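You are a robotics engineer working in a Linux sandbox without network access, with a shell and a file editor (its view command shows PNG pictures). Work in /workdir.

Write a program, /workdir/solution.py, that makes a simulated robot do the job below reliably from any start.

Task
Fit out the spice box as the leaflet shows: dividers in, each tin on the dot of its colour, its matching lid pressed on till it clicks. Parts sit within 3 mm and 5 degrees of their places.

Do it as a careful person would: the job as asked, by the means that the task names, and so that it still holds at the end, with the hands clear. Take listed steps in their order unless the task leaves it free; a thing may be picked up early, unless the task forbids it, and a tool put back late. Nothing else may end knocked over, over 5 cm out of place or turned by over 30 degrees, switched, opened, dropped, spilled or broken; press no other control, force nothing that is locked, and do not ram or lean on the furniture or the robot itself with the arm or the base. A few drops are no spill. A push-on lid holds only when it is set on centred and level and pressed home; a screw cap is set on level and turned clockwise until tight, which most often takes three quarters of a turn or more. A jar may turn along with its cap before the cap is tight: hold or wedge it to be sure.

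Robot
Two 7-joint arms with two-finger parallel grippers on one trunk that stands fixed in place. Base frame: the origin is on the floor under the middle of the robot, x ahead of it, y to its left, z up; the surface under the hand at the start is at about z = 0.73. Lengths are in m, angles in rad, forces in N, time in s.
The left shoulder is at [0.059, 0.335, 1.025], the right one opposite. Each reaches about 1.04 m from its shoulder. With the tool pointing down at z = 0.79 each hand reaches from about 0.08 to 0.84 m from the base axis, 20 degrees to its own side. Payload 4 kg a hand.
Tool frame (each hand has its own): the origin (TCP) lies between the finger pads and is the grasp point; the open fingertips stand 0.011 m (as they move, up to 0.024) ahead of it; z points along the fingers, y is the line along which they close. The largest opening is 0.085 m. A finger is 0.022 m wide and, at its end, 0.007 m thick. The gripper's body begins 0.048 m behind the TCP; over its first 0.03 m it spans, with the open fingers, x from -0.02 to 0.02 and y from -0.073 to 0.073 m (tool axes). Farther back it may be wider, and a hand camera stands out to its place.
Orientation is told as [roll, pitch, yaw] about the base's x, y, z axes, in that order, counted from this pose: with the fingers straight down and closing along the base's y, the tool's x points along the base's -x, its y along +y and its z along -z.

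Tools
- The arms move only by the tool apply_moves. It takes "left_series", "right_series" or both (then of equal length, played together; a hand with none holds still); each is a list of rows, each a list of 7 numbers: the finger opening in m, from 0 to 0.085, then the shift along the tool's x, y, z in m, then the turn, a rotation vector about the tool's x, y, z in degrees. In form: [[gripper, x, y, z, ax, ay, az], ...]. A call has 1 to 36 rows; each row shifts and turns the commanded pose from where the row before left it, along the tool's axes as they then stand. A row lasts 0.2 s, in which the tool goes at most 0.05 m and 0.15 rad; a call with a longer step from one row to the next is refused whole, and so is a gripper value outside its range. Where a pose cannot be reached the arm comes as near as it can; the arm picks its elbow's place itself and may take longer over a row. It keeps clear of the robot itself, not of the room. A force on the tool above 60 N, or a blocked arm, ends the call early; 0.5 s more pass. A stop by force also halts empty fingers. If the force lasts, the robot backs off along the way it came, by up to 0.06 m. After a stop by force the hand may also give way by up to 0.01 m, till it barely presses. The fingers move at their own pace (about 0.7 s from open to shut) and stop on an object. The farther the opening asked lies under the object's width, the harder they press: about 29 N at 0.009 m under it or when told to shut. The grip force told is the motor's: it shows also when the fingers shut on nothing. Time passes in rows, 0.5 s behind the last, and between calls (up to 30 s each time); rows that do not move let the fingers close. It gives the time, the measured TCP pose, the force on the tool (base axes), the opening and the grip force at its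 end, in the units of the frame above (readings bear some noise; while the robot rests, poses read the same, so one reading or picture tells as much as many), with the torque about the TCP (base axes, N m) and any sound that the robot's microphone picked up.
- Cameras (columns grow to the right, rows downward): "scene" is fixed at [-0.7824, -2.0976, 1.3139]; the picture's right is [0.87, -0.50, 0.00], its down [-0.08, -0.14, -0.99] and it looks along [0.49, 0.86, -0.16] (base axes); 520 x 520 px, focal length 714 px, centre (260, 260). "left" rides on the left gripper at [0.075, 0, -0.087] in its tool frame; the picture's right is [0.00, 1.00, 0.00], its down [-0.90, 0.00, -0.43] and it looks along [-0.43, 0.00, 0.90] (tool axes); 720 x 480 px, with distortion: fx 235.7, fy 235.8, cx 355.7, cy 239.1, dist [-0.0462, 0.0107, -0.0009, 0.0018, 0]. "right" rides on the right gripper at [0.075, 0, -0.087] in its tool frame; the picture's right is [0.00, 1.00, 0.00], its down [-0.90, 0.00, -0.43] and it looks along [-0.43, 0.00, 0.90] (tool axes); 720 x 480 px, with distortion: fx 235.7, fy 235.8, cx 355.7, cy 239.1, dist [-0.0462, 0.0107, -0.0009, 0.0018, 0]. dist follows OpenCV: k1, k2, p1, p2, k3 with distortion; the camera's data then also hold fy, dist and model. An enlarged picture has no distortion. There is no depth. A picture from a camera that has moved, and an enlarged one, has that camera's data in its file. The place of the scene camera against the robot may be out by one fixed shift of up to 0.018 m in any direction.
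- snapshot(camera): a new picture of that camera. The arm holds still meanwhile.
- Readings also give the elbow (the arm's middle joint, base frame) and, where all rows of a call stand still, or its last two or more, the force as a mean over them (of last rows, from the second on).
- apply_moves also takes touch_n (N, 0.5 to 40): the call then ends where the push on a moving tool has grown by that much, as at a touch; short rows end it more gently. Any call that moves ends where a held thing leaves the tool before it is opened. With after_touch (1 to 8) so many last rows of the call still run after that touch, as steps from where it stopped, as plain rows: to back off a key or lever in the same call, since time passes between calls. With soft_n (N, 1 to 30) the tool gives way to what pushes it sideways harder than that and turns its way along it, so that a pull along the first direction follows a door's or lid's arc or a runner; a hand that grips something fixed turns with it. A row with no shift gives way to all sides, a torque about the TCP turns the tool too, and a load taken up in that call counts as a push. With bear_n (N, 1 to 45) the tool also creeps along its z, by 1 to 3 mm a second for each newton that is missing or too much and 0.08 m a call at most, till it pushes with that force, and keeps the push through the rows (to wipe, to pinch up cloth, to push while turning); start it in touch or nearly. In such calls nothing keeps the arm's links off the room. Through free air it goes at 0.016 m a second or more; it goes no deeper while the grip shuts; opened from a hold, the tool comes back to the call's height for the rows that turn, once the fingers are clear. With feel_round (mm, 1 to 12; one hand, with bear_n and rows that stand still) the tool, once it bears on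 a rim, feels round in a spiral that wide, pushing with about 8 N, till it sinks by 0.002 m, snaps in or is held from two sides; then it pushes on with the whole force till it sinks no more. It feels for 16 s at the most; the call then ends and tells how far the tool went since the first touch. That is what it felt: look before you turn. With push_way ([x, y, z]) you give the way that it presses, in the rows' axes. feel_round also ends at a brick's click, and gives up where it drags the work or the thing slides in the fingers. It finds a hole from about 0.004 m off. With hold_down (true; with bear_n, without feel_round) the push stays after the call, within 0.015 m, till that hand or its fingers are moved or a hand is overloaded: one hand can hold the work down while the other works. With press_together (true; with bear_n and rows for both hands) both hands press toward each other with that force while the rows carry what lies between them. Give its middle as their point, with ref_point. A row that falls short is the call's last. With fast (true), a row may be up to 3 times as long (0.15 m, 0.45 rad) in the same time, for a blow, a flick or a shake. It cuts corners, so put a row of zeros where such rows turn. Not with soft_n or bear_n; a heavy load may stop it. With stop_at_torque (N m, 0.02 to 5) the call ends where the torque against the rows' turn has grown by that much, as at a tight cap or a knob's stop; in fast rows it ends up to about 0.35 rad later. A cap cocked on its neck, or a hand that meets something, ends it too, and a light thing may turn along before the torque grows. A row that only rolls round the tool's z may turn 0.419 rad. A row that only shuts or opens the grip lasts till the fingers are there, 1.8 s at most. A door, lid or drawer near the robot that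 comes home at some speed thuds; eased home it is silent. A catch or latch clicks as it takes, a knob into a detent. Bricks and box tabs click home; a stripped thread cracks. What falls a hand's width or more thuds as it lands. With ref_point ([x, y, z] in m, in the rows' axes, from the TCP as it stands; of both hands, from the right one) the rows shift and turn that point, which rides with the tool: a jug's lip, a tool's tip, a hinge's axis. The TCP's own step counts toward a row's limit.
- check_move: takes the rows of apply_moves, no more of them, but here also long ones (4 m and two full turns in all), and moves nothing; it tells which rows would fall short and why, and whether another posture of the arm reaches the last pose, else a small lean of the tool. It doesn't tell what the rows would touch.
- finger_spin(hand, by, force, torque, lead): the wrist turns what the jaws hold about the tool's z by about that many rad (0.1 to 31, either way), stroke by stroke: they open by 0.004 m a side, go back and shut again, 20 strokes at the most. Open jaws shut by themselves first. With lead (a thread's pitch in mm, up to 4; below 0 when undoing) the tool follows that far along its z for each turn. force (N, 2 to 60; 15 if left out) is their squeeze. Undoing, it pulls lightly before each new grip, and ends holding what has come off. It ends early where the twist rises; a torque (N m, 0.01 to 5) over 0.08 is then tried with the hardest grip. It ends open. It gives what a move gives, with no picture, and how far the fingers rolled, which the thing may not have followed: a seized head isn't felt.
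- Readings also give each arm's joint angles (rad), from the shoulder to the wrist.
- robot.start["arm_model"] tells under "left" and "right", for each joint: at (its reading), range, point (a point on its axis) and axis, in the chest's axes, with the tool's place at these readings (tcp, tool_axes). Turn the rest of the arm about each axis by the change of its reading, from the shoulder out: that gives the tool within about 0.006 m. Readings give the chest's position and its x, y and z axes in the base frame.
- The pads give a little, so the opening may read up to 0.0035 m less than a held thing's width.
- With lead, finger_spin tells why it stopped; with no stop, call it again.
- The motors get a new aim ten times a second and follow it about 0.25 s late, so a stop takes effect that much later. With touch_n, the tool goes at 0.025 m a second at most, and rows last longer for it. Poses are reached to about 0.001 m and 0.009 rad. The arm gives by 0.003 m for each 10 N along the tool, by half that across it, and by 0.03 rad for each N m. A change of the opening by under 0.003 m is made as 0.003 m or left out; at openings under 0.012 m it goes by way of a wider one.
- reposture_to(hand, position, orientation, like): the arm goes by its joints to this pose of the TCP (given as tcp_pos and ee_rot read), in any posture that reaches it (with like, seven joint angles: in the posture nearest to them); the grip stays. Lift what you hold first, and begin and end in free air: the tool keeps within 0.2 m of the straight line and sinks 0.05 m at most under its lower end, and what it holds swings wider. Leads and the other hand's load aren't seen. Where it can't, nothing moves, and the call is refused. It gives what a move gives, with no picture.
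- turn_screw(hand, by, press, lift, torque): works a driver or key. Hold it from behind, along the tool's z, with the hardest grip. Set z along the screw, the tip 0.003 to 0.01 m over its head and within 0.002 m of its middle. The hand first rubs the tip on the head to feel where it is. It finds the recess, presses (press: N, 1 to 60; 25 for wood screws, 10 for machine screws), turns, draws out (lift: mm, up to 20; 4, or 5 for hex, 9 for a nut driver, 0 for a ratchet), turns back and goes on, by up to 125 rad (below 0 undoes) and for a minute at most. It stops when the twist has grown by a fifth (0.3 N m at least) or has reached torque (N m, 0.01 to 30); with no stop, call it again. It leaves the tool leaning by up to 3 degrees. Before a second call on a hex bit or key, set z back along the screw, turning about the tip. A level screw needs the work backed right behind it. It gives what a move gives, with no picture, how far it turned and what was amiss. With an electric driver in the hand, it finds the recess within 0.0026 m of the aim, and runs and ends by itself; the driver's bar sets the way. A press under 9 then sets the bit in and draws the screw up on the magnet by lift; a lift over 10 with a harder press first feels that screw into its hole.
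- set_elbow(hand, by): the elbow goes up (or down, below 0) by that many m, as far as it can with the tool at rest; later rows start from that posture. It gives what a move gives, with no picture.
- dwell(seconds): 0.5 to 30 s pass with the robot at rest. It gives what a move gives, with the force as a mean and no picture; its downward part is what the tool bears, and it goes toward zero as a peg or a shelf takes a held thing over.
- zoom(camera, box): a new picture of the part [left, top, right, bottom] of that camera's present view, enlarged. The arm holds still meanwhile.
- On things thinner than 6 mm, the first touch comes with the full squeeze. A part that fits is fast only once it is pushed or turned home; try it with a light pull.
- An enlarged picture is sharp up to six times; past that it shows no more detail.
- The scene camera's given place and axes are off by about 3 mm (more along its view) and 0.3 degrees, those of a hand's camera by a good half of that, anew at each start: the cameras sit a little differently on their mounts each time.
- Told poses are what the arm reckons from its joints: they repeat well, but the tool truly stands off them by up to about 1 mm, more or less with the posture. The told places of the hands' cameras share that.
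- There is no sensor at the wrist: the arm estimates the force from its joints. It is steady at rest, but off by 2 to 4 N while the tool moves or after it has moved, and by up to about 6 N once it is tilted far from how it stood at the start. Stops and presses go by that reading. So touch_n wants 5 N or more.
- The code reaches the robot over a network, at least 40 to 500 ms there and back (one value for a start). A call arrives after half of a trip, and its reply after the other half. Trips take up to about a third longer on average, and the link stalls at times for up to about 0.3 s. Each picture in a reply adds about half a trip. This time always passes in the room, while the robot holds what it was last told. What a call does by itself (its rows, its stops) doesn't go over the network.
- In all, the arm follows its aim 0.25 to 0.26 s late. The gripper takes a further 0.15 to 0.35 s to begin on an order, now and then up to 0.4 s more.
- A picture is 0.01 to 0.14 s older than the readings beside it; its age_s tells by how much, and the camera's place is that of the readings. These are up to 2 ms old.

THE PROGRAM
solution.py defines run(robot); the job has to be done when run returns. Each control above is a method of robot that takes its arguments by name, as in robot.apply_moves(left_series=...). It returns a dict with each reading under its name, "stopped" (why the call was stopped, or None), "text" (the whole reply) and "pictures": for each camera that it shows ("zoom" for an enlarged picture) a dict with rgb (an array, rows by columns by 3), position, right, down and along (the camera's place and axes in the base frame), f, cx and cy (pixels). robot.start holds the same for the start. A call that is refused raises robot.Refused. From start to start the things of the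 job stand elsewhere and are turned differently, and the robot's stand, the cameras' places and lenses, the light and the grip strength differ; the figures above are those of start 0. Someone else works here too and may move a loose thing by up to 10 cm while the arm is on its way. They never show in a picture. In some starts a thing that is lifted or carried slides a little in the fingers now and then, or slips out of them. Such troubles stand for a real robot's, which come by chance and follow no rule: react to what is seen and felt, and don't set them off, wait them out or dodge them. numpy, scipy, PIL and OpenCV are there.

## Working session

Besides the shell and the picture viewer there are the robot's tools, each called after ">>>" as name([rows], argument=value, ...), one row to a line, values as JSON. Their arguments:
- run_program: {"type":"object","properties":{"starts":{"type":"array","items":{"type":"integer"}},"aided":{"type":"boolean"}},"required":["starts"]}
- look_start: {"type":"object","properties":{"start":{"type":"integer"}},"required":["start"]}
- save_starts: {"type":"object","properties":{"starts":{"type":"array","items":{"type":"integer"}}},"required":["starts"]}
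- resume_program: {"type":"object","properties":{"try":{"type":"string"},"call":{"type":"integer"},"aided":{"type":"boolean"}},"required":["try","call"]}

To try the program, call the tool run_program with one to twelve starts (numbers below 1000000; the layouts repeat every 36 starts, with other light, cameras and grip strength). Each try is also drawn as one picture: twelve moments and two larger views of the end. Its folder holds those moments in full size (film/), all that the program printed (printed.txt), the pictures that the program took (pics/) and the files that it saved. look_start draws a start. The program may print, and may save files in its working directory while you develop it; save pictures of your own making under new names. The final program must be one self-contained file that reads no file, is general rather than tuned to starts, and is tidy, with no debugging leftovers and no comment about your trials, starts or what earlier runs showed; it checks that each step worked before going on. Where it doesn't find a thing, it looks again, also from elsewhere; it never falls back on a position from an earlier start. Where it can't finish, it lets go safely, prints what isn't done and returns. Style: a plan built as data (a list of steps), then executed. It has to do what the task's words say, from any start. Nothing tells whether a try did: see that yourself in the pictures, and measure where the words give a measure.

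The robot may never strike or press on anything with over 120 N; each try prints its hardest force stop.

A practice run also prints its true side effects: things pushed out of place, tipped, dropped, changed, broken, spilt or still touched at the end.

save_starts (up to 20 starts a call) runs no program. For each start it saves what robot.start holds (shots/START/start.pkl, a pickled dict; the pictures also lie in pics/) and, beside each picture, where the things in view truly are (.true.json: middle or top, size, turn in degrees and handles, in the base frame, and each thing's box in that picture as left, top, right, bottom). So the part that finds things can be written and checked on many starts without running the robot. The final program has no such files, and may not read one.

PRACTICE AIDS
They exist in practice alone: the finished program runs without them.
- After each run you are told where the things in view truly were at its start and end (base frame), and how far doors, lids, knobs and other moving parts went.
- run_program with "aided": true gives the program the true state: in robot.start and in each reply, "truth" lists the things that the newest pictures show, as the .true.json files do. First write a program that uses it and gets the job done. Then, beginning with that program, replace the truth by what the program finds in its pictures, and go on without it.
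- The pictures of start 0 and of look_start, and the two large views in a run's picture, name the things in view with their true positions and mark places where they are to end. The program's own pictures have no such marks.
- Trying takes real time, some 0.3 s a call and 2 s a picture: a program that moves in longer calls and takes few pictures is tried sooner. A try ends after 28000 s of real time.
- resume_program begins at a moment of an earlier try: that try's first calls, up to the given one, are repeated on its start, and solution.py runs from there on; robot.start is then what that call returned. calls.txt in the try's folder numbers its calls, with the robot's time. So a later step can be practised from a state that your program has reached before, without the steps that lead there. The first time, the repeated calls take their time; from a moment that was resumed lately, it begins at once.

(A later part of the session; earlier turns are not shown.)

```bash
cd /workdir; cat src/p3*.py
```

```text
# ---------------------------------------------------------------- finding things on the table

BOX_SPAN = np.array([6 * MM, 6 * MM, 8 * MM, 0, 0, 2 * DEG])       # with height left free: the camera's is not yet known
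LEAST_SCORE = {"lid": 0.56, "tin": 0.4, "long": 0.3, "short": 0.3}
LEAST_MERIT = 0.54


def grid(area, cell, z):
    xs, ys = np.arange(area[0], area[1], cell), np.arange(area[2], area[3], cell)
    return np.stack(np.broadcast_arrays(xs[:, None], ys[None, :], z), axis=-1)


def table_tint(views):
    """The tint of the bare table top: the middle one of those that look like light wood."""
    points = grid(WORK_AREA, 0.01, TABLE_Z).reshape(-1, 3)
    tint = np.vstack([view.tint(points[view.sees(points)]) + view.optics.table for view in views])
    return np.median(tint[(np.abs(tint[:, 1] - 0.4) < 0.3) & (np.abs(tint[:, 2] - 0.07) < 0.1)], axis=0)


def best_views(views, point, count=4):
    return sorted((view for view in views if view.sees(point)), key=lambda view: np.linalg.norm(view.eye - point))[:count]


def misfit(views, points, wanted, others=()):
    """How far the tint at these points, where they are in sight, lies from each of the wanted ones."""
    shown = [np.zeros((0, 3))]
    for view in views:
        seen = view.sees(points)
        for block in (block for thing in others for block in thing.blocks()):
            seen &= ~block.hides(view.eye, points)
        shown.append(view.tint(points)[seen])
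    shown = np.vstack(shown)
    return mismatch(np.median(shown, axis=0), wanted) if len(shown) else np.ones(np.shape(wanted)[:-1])


class Chart:
    """What the views agree on at one height: the tint, and the edges as strength and twice their direction."""
    CELL = 2 * MM

    def __init__(self, views, z, area=WORK_AREA):
        self.points = grid(area, self.CELL, z)
        weight = np.full(self.points.shape[:2], 1e-3, np.float32)
        edges, tints_seen = np.zeros(weight.shape, np.complex64), np.zeros(self.points.shape, np.float32)
        for view in views:
            reach = 1.3 * (view.eye[2] - z)
            limits = np.add.outer(view.eye[:2] - area[::2], reach * SIGNS) / self.CELL
            patch = tuple(slice(*limit) for limit in np.maximum(limits, 0).astype(int))
            points = self.points[patch]
            if not points.size:
                continue
            tint = view.tint(points)
            slope = (cv2.Sobel(tint, -1, 0, 1) + 1j * cv2.Sobel(tint, -1, 1, 0)) * np.float32([1, 1.5, 2]) / 8
            edge = np.sum(slope ** 2, axis=-1)
            steepness = np.sqrt(np.abs(edge)) + 1e-6
            trust = view.sees(points) * np.clip(1.2 - np.linalg.norm((points - view.eye)[..., :2], axis=-1) / reach, 0, 1)
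            edges[patch] += trust * edge / steepness / (steepness + 0.05)
            tints_seen[patch] += trust[..., None] * tint
            weight[patch] += trust
        self.edges, self.tint, self.weight = edges / (weight + 0.3), tints_seen / weight[..., None], weight

    def mean_over(self, layer, spots, weights):
        """At each cell, the weighted mean of a layer over spots that are given about it as complex numbers."""
        size = int(np.abs(spots).max() / self.CELL) + 1
        kernel = np.zeros((2 * size + 1, 2 * size + 1), np.float32)
        np.add.at(kernel, tuple(np.rint(part / self.CELL).astype(int) + size for part in (spots.real, spots.imag)), weights)
        return cv2.filter2D(np.ascontiguousarray(layer), -1, kernel / len(spots), borderType=cv2.BORDER_CONSTANT)

    def match(self, outline, normals):
        return sum(self.mean_over(part(self.edges), outline, part(normals ** 2)) for part in (np.real, np.imag))

    def peaks(self, score, count):
        best = (score == ndimage.maximum_filter(score, 12)) & (score > 0.15)
        return [tuple(cell) for cell in np.argwhere(best)[np.argsort(-score[best])[:count]]]

    def circles(self, radius, count):
        normals = np.exp(2j * math.pi * np.arange(120) / 120)
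        score = self.match(radius * normals, normals)
        return [(score[cell], Pose(self.points[cell])) for cell in self.peaks(score, count)]

    def rectangles(self, length, width, wanted, count):
        along, across = (np.arange(-size / 2, size / 2, MM) for size in (length, width))
        outline = np.r_[along + 0.5j * width, along - 0.5j * width, 1j * across + length / 2, 1j * across - length / 2]
        normals = np.r_[np.full(2 * len(along), 1j), np.ones(2 * len(across))]
        inside = outline - 3 * MM * np.sign((outline / normals).real) * normals
        off_tint = np.minimum(mismatch(self.tint, wanted), 0.4).astype(np.float32)
        score, yaws = np.zeros((2, *self.edges.shape), np.float32)
        for yaw in np.arange(0, math.pi, 3 * self.CELL / length):
            way = np.exp(1j * yaw)
            found = self.match(outline * way, normals * way) - self.mean_over(off_tint, inside * way, 1)
            yaws[found > score] = yaw
            score = np.maximum(score, found)
        return [(score[cell], Pose(self.points[cell], turn(yaw=yaws[cell]))) for cell in self.peaks(score, count)]


def find_block(views, kind):
    """Likely poses of the box or the rack."""
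    length, width, height = SIZES[kind]
    return [top.shifted(-height / 2 * UP)
            for _, top in Chart(views, TABLE_Z + height).rectangles(length, width, TINTS[kind], 3)]


def refined(views, kind, pose, others=()):
    """The fit, in the nearest views, of a thing that rests on something level at about this pose."""
    shift = 6 * MM if kind not in ROUND else 4 * MM
    span = level_span(pose, shift, 1.5 * shift if kind in DIVIDERS else shift, 0 if kind in ROUND else shift / SIZES[kind][0])
    return fit(best_views(views, pose.p), DETAILS[kind], pose, span, others)


def dot_misfit(views, box):
    """How far the tints on the floor of the box lie from the leaflet's."""
    spot = ring(DOT_RADIUS / 2, BOX_FLOOR, count=8).points
    return np.mean([misfit(views, box.pose(spot + [*dot, 0]), PAINTS[colour], [box]) for colour, dot in DOTS.items()])


def calibrate(views, box):
    """Learns from views of the box, taken with the hand turned several ways, how the camera truly sits."""
    span, mount_span = level_span(box.pose, 5 * MM, 5 * MM, 2 * DEG), np.repeat([0.5 * MM, 0.02 * DEG], 3)
    fits = [fit([view], SHAPES["box"], box.pose, BOX_SPAN, [box], passes=3) for view in views]
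    profiles = [each for found in fits if found.sure() for each in found.profiles]
    if len(profiles) < 3:
        return False
    for _ in range(3):
        box.pose, views[0].optics.mount = polish(profiles, box.pose, span, mount_span)
        profiles = [Profiles(view, SHAPES["box"], box.pose, MM, box.blocks()) for view in views]
    return True


def colour_misfits(views, thing, others=()):
    """How badly each colour suits a tin or a lid."""
    radius, _, top = SIZES[thing.kind] / 2
    face = thing.pose(np.vstack([ring(radius * share, top, count=12).points for share in (0.3, 0.5, 0.7)]))
    paints, spices = ([table[colour] for colour in DOTS] for table in (PAINTS, SPICES))
    if thing.kind == "lid":
        return dict(zip(DOTS, misfit(views, face, paints, others)))
    label = thing.pose(np.vstack([ring(radius, z * MM, count=24).points for z in (-18, -4, 8)]))
    return dict(zip(DOTS, 0.6 * misfit(views, label, paints, [thing, *others]) + 0.4 * misfit(views, face, spices, others)))


def overlaps(thing, others):
    return any(one.body.gap(two.pose(0.8 * SHAPES[two.kind].points)).min() < 0
               for other in others if other.kind != "rack" for one, two in ((thing, other), (other, thing)))


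def find_round(views, kind, colours, others):
    """The tins or lids of these colours that stand on the table."""
    radius, _, top = SIZES[kind] / 2
    if not colours:
        return []
    found, costs = [], []
    for score, pose in Chart(views, TABLE_Z + 2 * top - MM).circles(radius, len(colours) + 8):
        pose = pose.shifted((MM - top) * UP)
        if score < LEAST_SCORE[kind] or overlaps(Thing(kind, pose), others + found):
            continue
        fitted = refined(views, kind, pose, others)
        found.append(Thing(kind, fitted.pose))
        misfits = colour_misfits(best_views(views, pose.p), found[-1], others)
        costs.append([2 * misfits[colour] + 2 - score - fitted.support() for colour in colours])
        DEBUG.append((kind, fitted.pose.p, score, fitted.support("top"), fitted.support(), min(misfits.values()), min(costs[-1])))
    costs = np.minimum(np.reshape(costs, (len(found), len(colours))), 1.6)
    return [Thing(kind, found[row].pose, colours[column])
            for row, column in zip(*linear_sum_assignment(costs)) if costs[row, column] < 1.6]


def in_rack(point, others):
    return any(thing.kind == "rack" and thing.body.gap([*point[:2], thing.pose.p[2]]) < -8 * MM for thing in others)


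def find_dividers(views, kind, count, others):
    """Dividers that stand on the table or in the rack, or else lie flat."""
    length, thickness, height = SIZES[kind]
    rated, found = [], []
    for foot, tall, rolls in ((RACK_FLOOR, height, [0]), (0, height, [0]), (0, thickness, SIGNS * math.pi / 2)):
        if len(found) == count:
            break
        for score, top in Chart(views, TABLE_Z + foot + tall).rectangles(length, height + thickness - tall, WOOD, 3 + 2 * count):
            pose = top.shifted(-tall / 2 * UP)
            if score < LEAST_SCORE[kind] or in_rack(pose.p, others) != bool(foot) or overlaps(Thing(kind, pose), others):
                continue
            for roll in rolls:
                fitted = refined(views, kind, pose @ Pose(R=turn(roll)), others)
                merit = np.mean([score] + [fitted.support(tag) for tag in ("top", "end", "end", "notch")])
                rated.append((merit, Thing(kind, fitted.pose)))
                DEBUG.append((kind, fitted.pose.p, score, roll, [fitted.support(t) for t in ("top", "foot", "end", "notch")], merit))
        found = []
        for merit, thing in sorted(rated, key=lambda pair: -pair[0]):
            if merit > LEAST_MERIT and len(found) < count and not overlaps(thing, found):
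                found.append(thing)
    return found


def in_sight(view, patch, others):
    """Which points of a face of a part the view shows well."""
    rays = view.eye - patch.points
    shown = (np.sum(patch.faces[:, 0] * rays, 1) > 0.3 * np.linalg.norm(rays, axis=1)) & view.sees(patch.points)
    for block in blocks_near(others, patch.points.mean(0), 0.2):
        shown &= ~block.hides(view.eye, patch.points)
    return shown


def hollowness(kind, found, others):
    """Above zero if a fit shows the hollow of a lid, or the notches of a divider, where they should be."""
    if kind not in RECESSES:
        return 0.0
    hollow, sides = RECESSES[kind]
    hollow, contrasts = hollow.moved(found.pose), []
    for view in (each.view for each in found.profiles):
        steps = [np.linalg.norm(view.tint(found.pose(side)) - view.tint(hollow.points), axis=1) for side in sides]
        contrasts += list(np.min(steps, axis=0)[in_sight(view, hollow, others)])
    return np.clip(np.median(contrasts) + found.support("inside") - 0.27, -0.2, 0.1) if len(contrasts) > 2 else 0.0


def merit(thing, found, others):
    """How well the edges of a fit, and the tints between them, bear out that the part lies so, and that way up."""
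    off_tints = [[0.6]]
    for (patch, wanted), each in itertools.product(PATCHES[thing.kind], found.profiles):
        patch = patch.moved(found.pose)
        off_tints.append(mismatch(each.view.tint(patch.points), wanted[thing.colour])[in_sight(each.view, patch, others)])
    hits = np.concatenate([found.hits(tag) for tag in ("top", "foot", "end", "seam", "label")])
    support = hits.sum() / (len(hits) + 15 * len(found.profiles) + 1)
    return support - np.minimum(np.concatenate(off_tints), 0.6).mean() + hollowness(thing.kind, found, others)


def either_way_up(views, thing, span, others):
    """The merit and the fit of a part at about its pose or turned over in the same room, whichever is better."""
    fits = [fit(views, SHAPES[thing.kind], thing.pose @ Pose(R=turn(roll)), span, others, passes=3) for roll in (0, math.pi)]
    return max(((merit(thing, found, others), found) for found in fits), key=lambda pair: pair[0])


class Stack:
    """Charts of an area, one over the other, in which a part can be sought however it lies."""
    CELLS = np.array([Chart.CELL, Chart.CELL, 4 * MM])

    def __init__(self, views, area, others):
        self.corner = np.array([area[0], area[2], TABLE_Z - self.CELLS[2]])
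        layers = []
        for level in range(32):
            chart = Chart(views, self.corner[2] + level * self.CELLS[2], area)
            gap = np.full(chart.edges.shape, chart.points[0, 0, 2] - TABLE_Z)
            for block in (block for thing in others for block in thing.blocks()):
                low, high = self.index(block.corners()).min(0) - 2, self.index(block.corners()).max(0) + 3
                patch = tuple(map(slice, np.maximum(low[:2], 0), np.maximum(high[:2], 0)))
                gap[patch] = np.minimum(gap[patch], block.gap(chart.points[patch]))
            trust = np.clip(chart.weight - 0.7, 0, 1) * (gap > 2.5 * MM)            # one view alone tells no height
            layers.append((chart.edges * trust, chart.tint, gap.astype(np.float32)))
        self.edges, self.tint, self.gap = (np.stack(layer, axis=2) for layer in zip(*layers))
        self.random = np.random.default_rng(0)

    def index(self, points):
        return np.rint((points - self.corner) / self.CELLS).astype(int)

    def read(self, layer, points, places, axes):
        """The layer at these points of a part, for each of its many poses."""
        cells = self.index(np.einsum("hij,nj->hni", axes, points, optimize=True) + places[:, None])
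        return layer.take(np.ravel_multi_index(np.moveaxis(cells, -1, 0), layer.shape, mode="clip"))

    @staticmethod
    def headings(edges, axes):
        """The level part of each edge's direction as a complex number, or zero if it can't be seen from above."""
        upward = np.einsum("hk,nfk->hnf", axes[:, 2], edges.faces, optimize=True).max(-1) > 0.3
        return upward * (axes[:, 0] @ edges.tangents.T + 1j * axes[:, 1] @ edges.tangents.T)

    def guesses(self, edges, odds, tipping, count):
        """Poses that each lay one edge point of a part along a strong edge."""
        random = self.random
        cells = np.unravel_index(np.searchsorted(odds, random.uniform(0, odds[-1], count)), self.edges.shape)
        angles = random.normal(0, (35 * DEG, tipping, 0), (count, 3)) * random.uniform(0, 1, (count, 1)) ** 2
        angles[:, 0] += random.integers(4, size=count) * math.pi / 2
        axes = Rotation.from_euler("xyz", angles).as_matrix()
        headings = self.headings(edges, axes)
        chosen = np.argmax(np.abs(headings) * random.uniform(0, 1, headings.shape), axis=1)
        yaws = np.angle(-self.edges[cells]) / 2 - np.angle(headings[np.arange(count), chosen])
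        axes = Rotation.from_rotvec(np.outer(yaws + math.pi * random.integers(2, size=count), UP)).as_matrix() @ axes
        return np.column_stack(cells) * self.CELLS + self.corner - np.einsum("hij,hj->hi", axes, edges.points[chosen]), axes

    def likely_poses(self, kind, colour, count):
        """Many guesses are rated; the best one of each neighbourhood is improved by small random changes."""
        edges = SHAPES[kind][::len(SHAPES[kind].tags) // 70]
        if kind == "tin":
            edges += TIN_FLANKS
        patch, wanted = PATCHES[kind][0]
        off_tint = np.minimum(mismatch(self.tint, wanted[colour]), 0.5)
        odds = np.abs(self.edges) ** 4 * np.exp(-10 * ndimage.minimum_filter(off_tint, (5, 5, 3)))
        odds = np.cumsum(odds, dtype=float)

        def rate(places, axes):
            ways = self.headings(edges, axes) ** 2
            match = -np.sum((self.read(self.edges, edges.points, places, axes) * ways.conj()).real, axis=1)
            upward = axes[:, 2] @ patch.faces[:, 0].T > -0.05
            tint = np.sum(self.read(off_tint, patch.points, places, axes) * upward, axis=1) / (upward.sum(1) + 0.01)
            gaps = self.read(self.gap, edges.points, places, axes)
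            sunk, afloat = np.mean(gaps < -2 * MM, axis=1), gaps.min(1) > 4.5 * MM
            return match / (np.abs(ways).sum(1) + 10) - tint - 2 * sunk - 0.1 * afloat

        def best_apart(places, axes, count):
            scores = np.concatenate([rate(places[first:first + 5000], axes[first:first + 5000])
                                     for first in range(0, len(places), 5000)])
            order = np.argsort(-scores)
            niches = np.column_stack([places // 0.015, np.abs(axes[:, 2, 2]) // 0.35])[order]
            kept = order[np.sort(np.unique(niches, axis=0, return_index=True)[1])[:count]]
            return places[kept], axes[kept]

        tipping = 0 if kind in ROUND else 3 * MM / SIZES[kind][0] * 15
        batches = [best_apart(*self.guesses(edges, odds, tipping, 20000), 25) for _ in range(12)]
        places, axes = map(np.concatenate, zip(*batches))
        levers = np.maximum(np.linalg.norm(SIZES[kind] * (1 - np.eye(3)), axis=1) / 2, 0.02)
        for spread, kept in zip(np.array([5, 4, 3, 2, 1.5, 1]) * MM, (150, 100, 60, 40, 30, count)):
            steps = self.random.normal(0, spread, (120, len(places), 6)) * (self.random.uniform(size=(120, len(places), 6)) < 0.5)
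            steps[0] = 0
            steps[..., 0] *= 4 if kind in DIVIDERS else 1
            places = (places + np.einsum("hij,mhj->mhi", axes, steps[..., :3])).reshape(-1, 3)
            turns = Rotation.from_rotvec((steps[..., 3:] / levers).reshape(-1, 3)).as_matrix()
            places, axes = best_apart(places, np.tile(axes, (120, 1, 1)) @ turns, kept)
        return [Pose(place, axis) for place, axis in zip(places, axes)]


def find_tumbled(views, area, kind, colour, others):
    """Poses in which a part may lie in an area, any way up and on top of anything, with their merits; the best first."""
    levers = np.linalg.norm(SIZES[kind] * (1 - np.eye(3)), axis=1) / 2
    span = 4 * MM * np.r_[1, 1, 1, np.array([1, 1, kind in DIVIDERS]) / levers]
    rated, found = [], []
    for pose in Stack(views, area, others).likely_poses(kind, colour, 14):
        worth, fitted = either_way_up(best_views(views, pose.p, 5), Thing(kind, pose, colour), span, others)
        rated.append((worth, Thing(kind, fitted.pose, colour)))
    parts = [thing for thing in others if thing.kind != "box"]
    for worth, thing in sorted(rated, key=lambda pair: -pair[0]):
        if not overlaps(thing, parts + [other for _, other in found]):
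            found.append((worth, thing))
    return found


def stood_level(views, thing, others):
    """A part that is found about upright on one of the level surfaces is taken to stand on it exactly."""
    half = SIZES[thing.kind] / 2
    foot = thing.pose(half * [(1, 0, -1), (-1, 0, -1), (0, 1, -1), (0, -1, -1)])[:, 2] - TABLE_Z
    for floor in (0, RACK_FLOOR, SIZES["box"][2] / 2 + BOX_FLOOR):
        if thing.pose.tilt < 6 * DEG and np.abs(foot - floor).max() < 3.5 * MM:
            level = Pose([*thing.pose.p[:2], TABLE_Z + floor + half[2]], turn(yaw=thing.pose.yaw))
            return Thing(thing.kind, refined(views, thing.kind, level, others).pose, thing.colour)
    return thing


class Clutter:
    """The room taken by what is neither bare table nor a known thing, as the views bound it."""
    CELL = 8 * MM
    AREA = (0.15, 1.10, -0.40, 1.00)

    def __init__(self, views, things):
        points = np.stack([grid(self.AREA, self.CELL, TABLE_Z + (level + 0.5) * self.CELL) for level in range(24)], axis=2)
        seen, free = np.zeros((2, *points.shape[:3]))
        for view in views:
            tint = tints(view.smooth) - view.optics.table
            known = ((np.abs(tint[..., 1]) < 0.2) & (np.abs(tint[..., 2]) < 0.06)).astype(np.uint8)
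            for thing in things:
                pixels, _ = view.project(Block(thing.pose, thing.body.half + 4 * MM, thing.body.round).corners())
                cv2.fillConvexPoly(known, cv2.convexHull(np.clip(pixels, -2000, 2000).astype(np.int32)), 1)
            known = cv2.morphologyEx(known, cv2.MORPH_CLOSE, np.ones((5, 5)))
            near = np.linalg.norm((points - view.eye)[..., :2], axis=-1) < 2 * (view.eye[2] - points[..., 2])
            near[near] = view.sees(points[near])
            seen[near] += 1
            free[near] += sample(known, view.project(points[near])[0])
        taken = np.logical_and.accumulate((seen > 0) & (free <= 0.3 * seen), axis=2)
        self.unseen = seen[..., 0] == 0
        self.room = (ndimage.distance_transform_edt(~taken) - 0.5) * self.CELL

    def gap(self, points):
        cells = (points - [*self.AREA[::2], TABLE_Z + self.CELL / 2]) / self.CELL
        above = np.maximum(cells[..., 2] - self.room.shape[2], 0) * self.CELL
        return ndimage.map_coordinates(self.room, np.moveaxis(cells, -1, 0), order=1, mode="nearest") + above


DEBUG = []
```

```bash
cd /workdir; cat src/p4*.py src/p5*.py
```

```text
# ---------------------------------------------------------------- the arms

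SETTLING = 7 * MM


class Setback(Exception):
    """A move or a check did not go as it should."""


class Lost(Setback):
    """A setback after which it is no longer known where things are."""


def tool_axes(spin, roll=0.0, pitch=0.0):
    """The tool pointing down, leaning by a roll and a pitch at once, then turned about the vertical."""
    return Rotation.from_rotvec([0, 0, spin]).as_matrix() @ Rotation.from_rotvec([roll, pitch, 0]).as_matrix() @ TOOL_DOWN


def tool_spin(pose):
    axes = pose.R @ TOOL_DOWN
    return math.atan2(axes[1, 0] - axes[0, 1], axes[0, 0] + axes[1, 1])


def tool_angles(pose):
    """Spin, roll and pitch."""
    spin = tool_spin(pose)
    return np.r_[spin, Rotation.from_matrix(turn(yaw=-spin) @ pose.R @ TOOL_DOWN).as_rotvec()[:2]]


def leans(pose):
    return pose.R[2, 2] > -math.cos(4 * DEG)


class Hand:
    """One arm with its gripper and camera.  goal is the pose it was last told, pose the one it reads."""

    def __init__(self, robot, side):
        self.robot, self.side = robot, side
        self.mirror = 1 if side == "left" else -1
        self.shoulder = SHOULDER * [1, self.mirror, 1]
        self.camera = robot.snapshot(camera=side)["pictures"][side]
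        self.optics, self.offset, self.sounds = Optics(), np.zeros(3), ""
        self.take_in(robot.start)
        self.goal, self.grip = self.pose, FULL_OPENING

    def take_in(self, reply):
        position, angles, self.opening, force, joints = (
            reply[f"{self.side}_{name}"] for name in ("tcp_pos", "ee_rot", "gripper_width", "wrist_force", "joint angles"))
        self.pose = Pose(position + self.offset, turn(*angles) @ TOOL_DOWN)
        self.force, self.wrist_angle = np.array(force), self.mirror * joints[6]
        self.twisted = abs(joints[2]) > 0.6
        self.sounds += " ".join(line for line in reply["text"].splitlines() if line.startswith("heard"))

    def bearing(self, point):
        return math.atan2(*(point - self.shoulder)[1::-1])

    def stretch(self, pose):
        return np.linalg.norm(pose([0, 0, -WRIST_TO_TCP]) - self.shoulder)

    def wrist_turn(self, pose):
        """About how far the last joint is turned at this pose."""
        return wrap(self.bearing(pose([0, 0, -WRIST_TO_TCP])) - math.pi - tool_spin(pose))

    def reaches(self, *poses):
        return all(WRIST_RANGE[0] < self.stretch(pose) < WRIST_RANGE[1] and abs(self.wrist_turn(pose)) < WRIST_TURN
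                   for pose in poses)

    def stance(self, pose, wrist_angle=0.0):
        """Position, spin, roll and pitch, with the spin counted so that the last joint is nearest to this angle."""
        spin, roll, pitch = tool_angles(pose)
        middle = self.bearing(pose([0, 0, -WRIST_TO_TCP])) - math.pi - wrist_angle
        return np.r_[pose.p, middle + wrap(spin - middle), roll, pitch]

    def leaning_out(self, point, spin):
        """The tool at this point, leaning out from the shoulder as much as its reach needs."""
        sideways = turn(yaw=self.bearing(point))[:, 1]
        for lean in np.arange(0, 60 * DEG, 2 * DEG):
            pose = Pose(point, Rotation.from_rotvec(-lean * sideways).as_matrix() @ tool_axes(spin))
            if self.stretch(pose) < WRIST_RANGE[1] - 0.01:
                break
        return pose

    def way_to(self, target):
        """A leaning tool does its turning well within reach."""
        def drawn_in(pose):
            out = (pose.p - self.shoulder) * [1, 1, 0]
            return pose.shifted(out * min(0, 0.45 / np.linalg.norm(out) - 1))

        turning = abs(self.stance(target)[3] - self.stance(self.goal, self.wrist_angle)[3]) > 30 * DEG
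        return [drawn_in(self.goal), drawn_in(target), target] if turning and (leans(self.goal) or leans(target)) else [target]

    def rows(self, targets, step, turn_step=TURN_STEP):
        """Rows that lead from the goal through the targets."""
        rows, at, start = [], self.goal, self.stance(self.goal, self.wrist_angle)
        for end in map(self.stance, targets):
            change = end - start
            count = math.ceil(max(np.linalg.norm(change[:3]) / step, np.linalg.norm(change[3:]) / turn_step, 1))
            for stance in np.linspace(start, end, count + 1)[1:]:
                pose = Pose(stance[:3], tool_axes(*stance[3:]))
                row, at = at.inverse() @ pose, pose
                rows.append([self.grip, *row.p.tolist(), *Rotation.from_matrix(row.R).as_rotvec(degrees=True).tolist()])
            start = end
        return rows

    def can_follow(self, *targets):
        reply = self.robot.check_move(**{f"{self.side}_series": self.rows(targets, 0.2, 0.5)})
        return "fall short" not in reply["text"]

    def play(self, *targets, step=0.045, rest=0, **guards):
        """Goes through the targets and rests for some rows; tells why it ended early, if it did."""
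        rows = self.rows(targets, step) + [[self.grip, 0, 0, 0, 0, 0, 0]] * rest
        for first in range(0, len(rows), 36):
            try:
                reply = self.robot.apply_moves(**{f"{self.side}_series": rows[first:first + 36]}, **guards)
                why = reply["stopped"] or ("a pose was out of reach" if "out of reach" in reply["text"] else None)
                self.take_in(reply)
            except self.robot.Refused as refusal:
                why = str(refusal)
            if why:
                self.goal = self.pose
                return why
        self.goal = targets[-1] if targets else self.goal
        return None

    def move(self, *targets, **how):
        why = self.play(*targets, **how)
        if why:
            raise Setback(why)

    def unwind(self, pose):
        """Goes to a pose in free air by the joints, and ends in the plain posture with the elbow up."""
        plain = [-self.mirror * self.bearing(pose.p), 0.2, 0, 1.6, 0, 1.35, self.mirror * self.wrist_turn(pose)]
        angles = Rotation.from_matrix(pose.R @ TOOL_DOWN).as_euler("xyz")
        try:
            self.take_in(self.robot.reposture_to(hand=self.side, position=pose.p.tolist(), orientation=angles.tolist(),
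                                                 like=plain))
            self.goal = self.pose
        except self.robot.Refused:
            self.move(*self.way_to(pose))

    def lift(self, rise, **how):
        self.move(self.goal.shifted(rise * UP), **how)

    def lower(self, height, step, touch=6, line=UP):
        """Goes down a line to a height, but no farther than to a touch; tells how far above it that leaves it."""
        self.play(self.goal.shifted((height - self.pose.p[2]) * line / line[2]), step=step, touch_n=touch)
        return self.pose.p[2] - height

    def settle(self, target, points, tolerance):
        """Works off the joints' friction until these points of the tool stand over their places at the target.

        It starts SETTLING above the target and sinks step by step, so the joints end up as they go when lowering.
        """
        middle = points.mean(0)
        self.move(target.shifted(SETTLING * UP), rest=1)
        for height in np.linspace(SETTLING, 0, 8)[1:]:
            if np.linalg.norm((target(points) - self.pose(points))[:, :2], axis=1).max() < tolerance:
                return
            twist = Rotation.from_matrix(target.R @ self.pose.R.T).as_rotvec()
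            axes = Rotation.from_rotvec(0.7 * twist).as_matrix() @ self.goal.R
            place = self.goal(middle) + 0.7 * (target(middle) - self.pose(middle))
            place[2] = target(middle)[2] + height
            self.move(Pose(place - axes @ middle, axes), rest=1)

    def wiggle(self, radius):
        """Circles once about where it stands, sinking a little as it goes."""
        middle = self.goal
        for point, depth in zip([*ring(radius, 0, count=6).points, np.zeros(3)], np.linspace(0.7, 2.8, 7) * MM):
            self.move(middle.shifted(point - depth * UP), rest=1)

        self.grip = float(np.clip(opening, 0, FULL_OPENING))
        self.move(rest=3)

    def look(self, points=None):
        """A picture of the whole view, or an enlarged one of the part of it that holds these points."""
        if points is None:
            picture = self.robot.snapshot(camera=self.side)["pictures"][self.side]
        else:
            full = np.array(self.camera["rgb"].shape[1::-1])
            lens = Lens(self.camera, self.pose @ CAMERA_IN_TOOL, self.opening, self.optics)
            pixels = np.clip(lens.project(points)[0], 0, full)
            middle = (pixels.max(0) + pixels.min(0)) / 2
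            half = np.clip(np.max((pixels.max(0) - middle + 20) / full), 0.1, 0.5) * full
            middle = np.clip(middle, half, full - half)
            box = np.rint([*(middle - half), *(middle + half)]).astype(int).tolist()
            picture = self.robot.zoom(camera=self.side, box=box)["pictures"]["zoom"]
        view = View(picture, self.opening, self.optics)
        self.offset = self.offset + view.tool.p - self.pose.p
        self.pose = view.tool
        return view
# ---------------------------------------------------------------- the plan

@dataclass(frozen=True)
class Step:
    """A part, and where it goes in the frame of the box."""
    kind: str
    colour: str
    spot: tuple
    yaw: float = 0.0

    def __str__(self):
        return str(Thing(self.kind, Pose(), self.colour))

    def takes(self, thing):
        return (thing.kind, thing.colour) == (self.kind, self.colour)

    @property
    def tin(self):
        return Step("tin", self.colour, self.spot)

    @property
    def home(self):
        height = SIZES[self.kind][2]
        top = SIZES["tin"][2] + LID_ABOVE_TIN if self.kind == "lid" else height
        return Pose([*self.spot, BOX_FLOOR + top - height / 2], turn(yaw=self.yaw))


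PLAN = [Step("long", "", (0, 0)),
        *(Step("short", "", (slot * CELL_PITCH, 0), math.pi / 2) for slot in (-1, 0, 1)),
        *(Step("tin", colour, tuple(dot)) for colour, dot in DOTS.items()),
        *(Step("lid", colour, tuple(dot)) for colour, dot in DOTS.items())]

HOVER = 0.10                                        # the hand travels and looks from this far over its grasps
GRIP_DEPTH = {"long": 17 * MM, "short": 17 * MM, "tin": 20 * MM, "lid": 11.5 * MM}
# Where along a part the hand may grip, the best first: that puts a divider's end right under the camera.
GRIP_ALONG = {"long": (29, 87, 104), "short": (-22, -42, -52)}
GRIP_ALONG_TUMBLED = {"long": (29, 44, 14, 58, 72, 80, 87, 95, 104), "short": (30, 38, 46, 50, 54, 15), "tin": (14, 3, 22),
                      "lid": (0.5,)}
GRIP_GAPS = {16 * MM: 0, 7 * MM: 12, 4 * MM: 26}    # how much wider than a part the fingers open, and what that costs
TOO_CROWDED = 70
RELEASE = 8 * MM
TAKING_GAP = 20 * MM
PARKING_AREA = (0.32, 0.66, -0.10, 0.78)
PITCHES = np.array([0, 6, -6, 12, -12, 18, -18, 24, -24, 30, -30, 36, -36, 42, -42]) * DEG
ROLLS = np.array([0, 3, -3, 6, -6, 9, -9, 12, -12, 16, -16]) * DEG


def above(pose):
    return pose.shifted(HOVER * UP)


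def viewpoint(tool):
    """From here the camera sees past the hand and its load to where the tool is going."""
    return tool @ Pose([0, 0, HOVER / tool.R[2, 2]])


def drawn_back(tool):
    return tool @ Pose([0, 0, -0.06])


def alike_poses(kind, pose):
    """The poses in which a part is the same as in this one."""
    return [Pose(pose.p, turn(yaw=yaw) @ pose.R) for yaw in np.arange(0, 360, 15 if kind in ROUND else 180) * DEG]


def nearest_alike(kind, pose, like):
    return min(alike_poses(kind, pose), key=lambda alike: abs(wrap(alike.yaw - like.yaw)))


@dataclass
class Grasp:
    cost: float
    tool: Pose
    width: float
    opening: float
    line: np.ndarray = field(default_factory=UP.copy)       # along which the fingers come down


def jaw_frames(thing):
    """Frames at the middle of a part for jaws that close along y, with z upward; and the half sizes of its contact in each."""
    (x, y, z), pose = SIZES[thing.kind] / 2, thing.pose
    long, axis = pose.R[:, 0], pose.R[:, 2]
    if thing.kind in DIVIDERS:
        choices = [(way * pose.R[:, k], np.cross(long, pose.R[:, k]), half)
                   for k, half in ((1, (x, y, z)), (2, (x, z, y))) for way in SIGNS]
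    else:
        level = np.cross(UP, axis) if pose.tilt > DEG else pose.R[:, 1]
        diameters = Rotation.from_rotvec(np.outer(np.arange(0, 360, 15) * DEG, axis)).apply(unit(level))
        choices = [(across, axis, (0, y, z)) if abs(axis[2]) > 0.5 else (across, np.cross(axis, across), (z, y, 0))
                   for across in diameters]
        choices += [(way * axis, upward_across(axis), (0, z, y)) for way in SIGNS if abs(axis[2]) < 0.5]
    for across, upward, half in choices:
        if abs(across[2]) < (0.75 if thing.kind in DIVIDERS else 0.5):
            upward = upward * np.sign(upward[2])
            yield Pose(pose.p, np.column_stack([np.cross(across, upward), across, upward])), np.array(half)


def can_stand(kind, held, width):
    """Whether a part that is held so can be stood upright on the table by the same hand."""
    tool = held.inverse()
    return (tool.R[2, 2] < -math.cos(52 * DEG) and abs(tool.R[2, 1]) < 0.3
            and tool(hand_outline(width))[:, 2].min() > 1.5 * MM - SIZES[kind][2] / 2)


def takings(kind, held, width):
    """Poses, in the frame of a part that is held so, in which the other hand has room to take it by its top."""
    length, thickness, height = SIZES[kind]
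    alongs = sorted(np.arange(-length / 2 + 0.012, length / 2 - 0.011, 7 * MM), key=abs) if kind in DIVIDERS else [0]
    openings = (width + 2 * RELEASE, thickness + TAKING_GAP)
    for along, spin in itertools.product(alongs, np.arange(0, 360, 180 if kind in DIVIDERS else 30) * DEG):
        tool = Pose([along, 0, height / 2 - GRIP_DEPTH[kind] + fingertip(thickness)], tool_axes(spin))
        pairs = ((held @ tool, *openings), ((held @ tool).inverse(), *openings[::-1]))
        if all(block.gap(pose(hand_outline(other))).min() > 5 * MM for pose, one, other in pairs for block in hand_blocks(one)):
            yield tool


def righting_cost(kind, held, width):
    return 0 if can_stand(kind, held, width) else 10 if any(takings(kind, held, width)) else 45


class Table:
    """What stands where: the box with the parts fitted into it, the loose parts, and the rest."""

    def __init__(self):
        self.box, self.rack, self.clutter = None, None, None
        self.loose, self.fitted = [], {}
        self.snags = []                             # poses of the tool at which something went wrong

    def part(self, step):
        return Thing(step.kind, self.box.pose @ self.fitted[step], step.colour)

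    def things(self, without=()):
        inside = [self.part(step) for step in self.fitted if step not in without]
        return [thing for thing in [self.box, self.rack, *inside, *self.loose] if thing and thing not in without]

    def missing(self, kind, load=None):
        """The colours of the parts of this kind that are neither in the box nor in the hand."""
        colours = [step.colour for step in PLAN if step.kind == kind and step not in self.fitted]
        if load and load.kind == kind:
            colours.remove(load.colour)
        return colours

    def find_box(self, views):
        """Finds the box, either way round as its dots tell, or else as it was before; tells whether it is there."""
        before = self.box
        for pose in find_block(views, "box"):
            near = best_views(views, pose.p)
            either_way = [Thing("box", pose @ Pose(R=turn(yaw=yaw))) for yaw in (0, math.pi)]
            self.box = min(either_way, key=lambda box: (abs(wrap(box.pose.yaw - before.pose.yaw)) if self.fitted
                                                        else dot_misfit(near, box)))
            if any(fit([view], SHAPES["box"], self.box.pose, BOX_SPAN, self.things(self.loose), passes=3).sure()
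                   for view in near):
                return True
        self.box = before
        return False

    def find(self, views, load):
        """Finds afresh the loose parts that rest on the table or in the rack; tells whether that is all of them."""
        self.loose = []
        self.box.pose = refined(views, "box", self.box.pose, self.things()).pose
        self.rack = next((Thing("rack", refined(views, "rack", pose).pose) for pose in find_block(views, "rack")), None)
        for kind in ("lid", "tin"):
            self.loose += find_round(views, kind, self.missing(kind, load), self.things())
        for kind in DIVIDERS:
            self.loose += find_dividers(views, kind, len(self.missing(kind, load)), self.things())
        return not self.unfound(load)

    def unfound(self, load):
        """The steps whose parts are not in the box, not in the hand and not known to lie anywhere."""
        steps = [step for step in PLAN if step not in self.fitted]
        for thing in self.loose + [load] * bool(load):
            steps.remove(next(step for step in steps if step.takes(thing)))
        return steps

    def crowding(self, points, blocks, roomy=7 * MM):
        """A cost for coming near other things; there is no going through the known ones."""
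        gap = min([block.gap(points).min() for block in blocks] + [roomy])
        if gap < 0.8 * MM or points[:, 2].min() < TABLE_Z:
            return math.inf
        return (3 * (roomy - gap) + max(0, roomy + 6 * MM - self.clutter.gap(points).min())) / MM

    def ranked(self, hand, grasps, without):
        """The grasps that the hand can reach and has room for, the best first."""
        grasps = [grasp for grasp in grasps if hand.reaches(grasp.tool, above(grasp.tool))]
        blocks = blocks_near(self.things(without), grasps[0].tool.p, 0.3) if grasps else []
        for grasp in grasps:
            grasp.cost += self.crowding(grasp.tool(hand_outline(grasp.opening)), blocks)
            grasp.cost += 0.6 * hand.wrist_turn(grasp.tool) ** 2
            grasp.cost += 10 * sum(np.linalg.norm((snag.p - grasp.tool.p)[:2]) < 7 * MM
                                   and abs(wrap(snag.yaw - grasp.tool.yaw)) < 25 * DEG for snag in self.snags)
        return sorted((grasp for grasp in grasps if grasp.cost < math.inf), key=lambda grasp: grasp.cost)

    def grasp_at(self, thing, frame, half, along, roll, pitch, blocks):
        """The pads on the top of a part, the fingertips clear of what it rests on; None if too little is left to grip."""
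        width, line = 2 * half[1], upward_across(frame.R[:, 1])
        depth = min(GRIP_DEPTH[thing.kind], 2 * half[2] or math.inf)
        steady = np.column_stack([np.cross(frame.R[:, 1], line), frame.R[:, 1], line])
        axes = steady @ Rotation.from_euler("XY", [roll, pitch]).as_matrix() @ TOOL_DOWN
        tool = Pose(frame([-along, 0, max(half[2] - depth / 2, 0)]) + axes[:, 2] * (depth / 2 - fingertip(width)), axes)
        tool = tool.shifted(max(0, TABLE_Z + 1.8 * MM - tool(hand_outline(width))[:, 2].min()) * line / line[2])
        rises = np.arange(0, max(0.55 * depth, 2.5 * MM) if half[2] else 6 * MM, MM)
        tips = tool(hand_outline(width)[:20]) + rises[:, None, None] * line
        clear = np.all([block.gap(tips).min(1) > 1.7 * MM for block in blocks] + [rises >= 0], axis=0)
        rise = rises[np.argmax(clear)]
        cost = (2 * abs(roll) + abs(pitch) + 1.5 * math.acos(line[2])) / DEG + 2 * rise / MM
        return Grasp(cost, tool.shifted(rise * line), width, width, line)

    def grasps(self, hand, thing, without):
        """An upright part is gripped with the least lean that the reach allows; a tumbled one so that it can be righted."""
        blocks, grasps = blocks_near(self.things(without), thing.pose.p, SIZES[thing.kind][0] / 2 + 0.04), []
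        rolls = ROLLS if thing.upright and thing.kind in DIVIDERS else [0]
        leans_tried = sorted(itertools.product(rolls, PITCHES), key=lambda lean: 2 * abs(lean[0]) + abs(lean[1]))
        for frame, half in jaw_frames(thing):
            alongs, rank_cost = (GRIP_ALONG, 25) if thing.upright else (GRIP_ALONG_TUMBLED, 1)
            for rank, along in enumerate(np.outer(alongs[thing.kind], [MM, -MM]).ravel() if half[0] else [0]):
                tried = (self.grasp_at(thing, frame, half, along, *lean, blocks) for lean in leans_tried)
                reached = (grasp for grasp in tried if hand.reaches(grasp.tool, above(grasp.tool)))
                for grasp in itertools.islice(reached, 1 if thing.upright else 7):
                    grasps += [replace(grasp, cost=grasp.cost + rank_cost * rank + extra, opening=grasp.width + gap)
                               for gap, extra in GRIP_GAPS.items()]
        grasps = self.ranked(hand, grasps, without)[:60]
        for grasp in grasps if not thing.upright else []:
            grasp.cost += righting_cost(thing.kind, grasp.tool.inverse() @ thing.pose, grasp.width)
        return sorted(grasps, key=lambda grasp: grasp.cost)

    def next_to_take(self, hand, step):
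        """What lies on the box, or the part for this step that is easiest to grip; or else a neighbour in its way."""
        def trouble(thing):
            return min((grasp.cost for grasp in self.grasps(hand, thing, [thing])), default=math.inf)

        parts = ([thing for thing in self.loose if self.box.body.gap([*thing.pose.p[:2], self.box.pose.p[2]]) < 0]
                 or [thing for thing in self.loose if step.takes(thing)])
        if not parts:
            raise Lost(f"the {step} is nowhere in sight")
        troubles = {part: trouble(part) for part in parts}
        part = min(parts, key=lambda part: troubles[part] + 50 * (not part.upright))
        outline = part.pose(SHAPES[part.kind].points)
        neighbours = [thing for thing in self.loose if thing is not part and thing.body.gap(outline).min() < 0.03]
        return min(neighbours, key=trouble) if neighbours and troubles[part] > TOO_CROWDED else part

    def free_places(self, thing, near):
        """Poses on the bare table, standing upright with room all round, the best first."""
        points = grid(PARKING_AREA, 0.02, TABLE_Z + SIZES[thing.kind][2] / 2).reshape(-1, 3)
        reach = SIZES[thing.kind][0] / 2 - SIZES[thing.kind][1] / 2
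        blocks, places = [block for other in self.things([thing]) for block in other.blocks()], []
        for yaw in np.arange(0, math.pi, math.pi if thing.kind in ROUND else math.pi / 8):
            spine = points[:, None] + np.linspace(-reach, reach, 13)[:, None] * turn(yaw=yaw)[:, 0]
            spine[..., 2] = TABLE_Z + 4 * MM
            gaps = np.min([block.gap(spine) for block in blocks] + [self.box.body.gap(spine), self.clutter.gap(spine)], axis=(0, 2))
            gaps -= SIZES[thing.kind][1] / 2
            costs = 8 * np.maximum(0.05 - gaps, 0) + 0.5 * np.linalg.norm(points - near, axis=1)
            places += [(cost, Pose(point, turn(yaw=yaw))) for cost, point, gap in zip(costs, points, gaps) if gap > 0.02]
        return [pose for _, pose in sorted(places, key=lambda place: place[0])]
```

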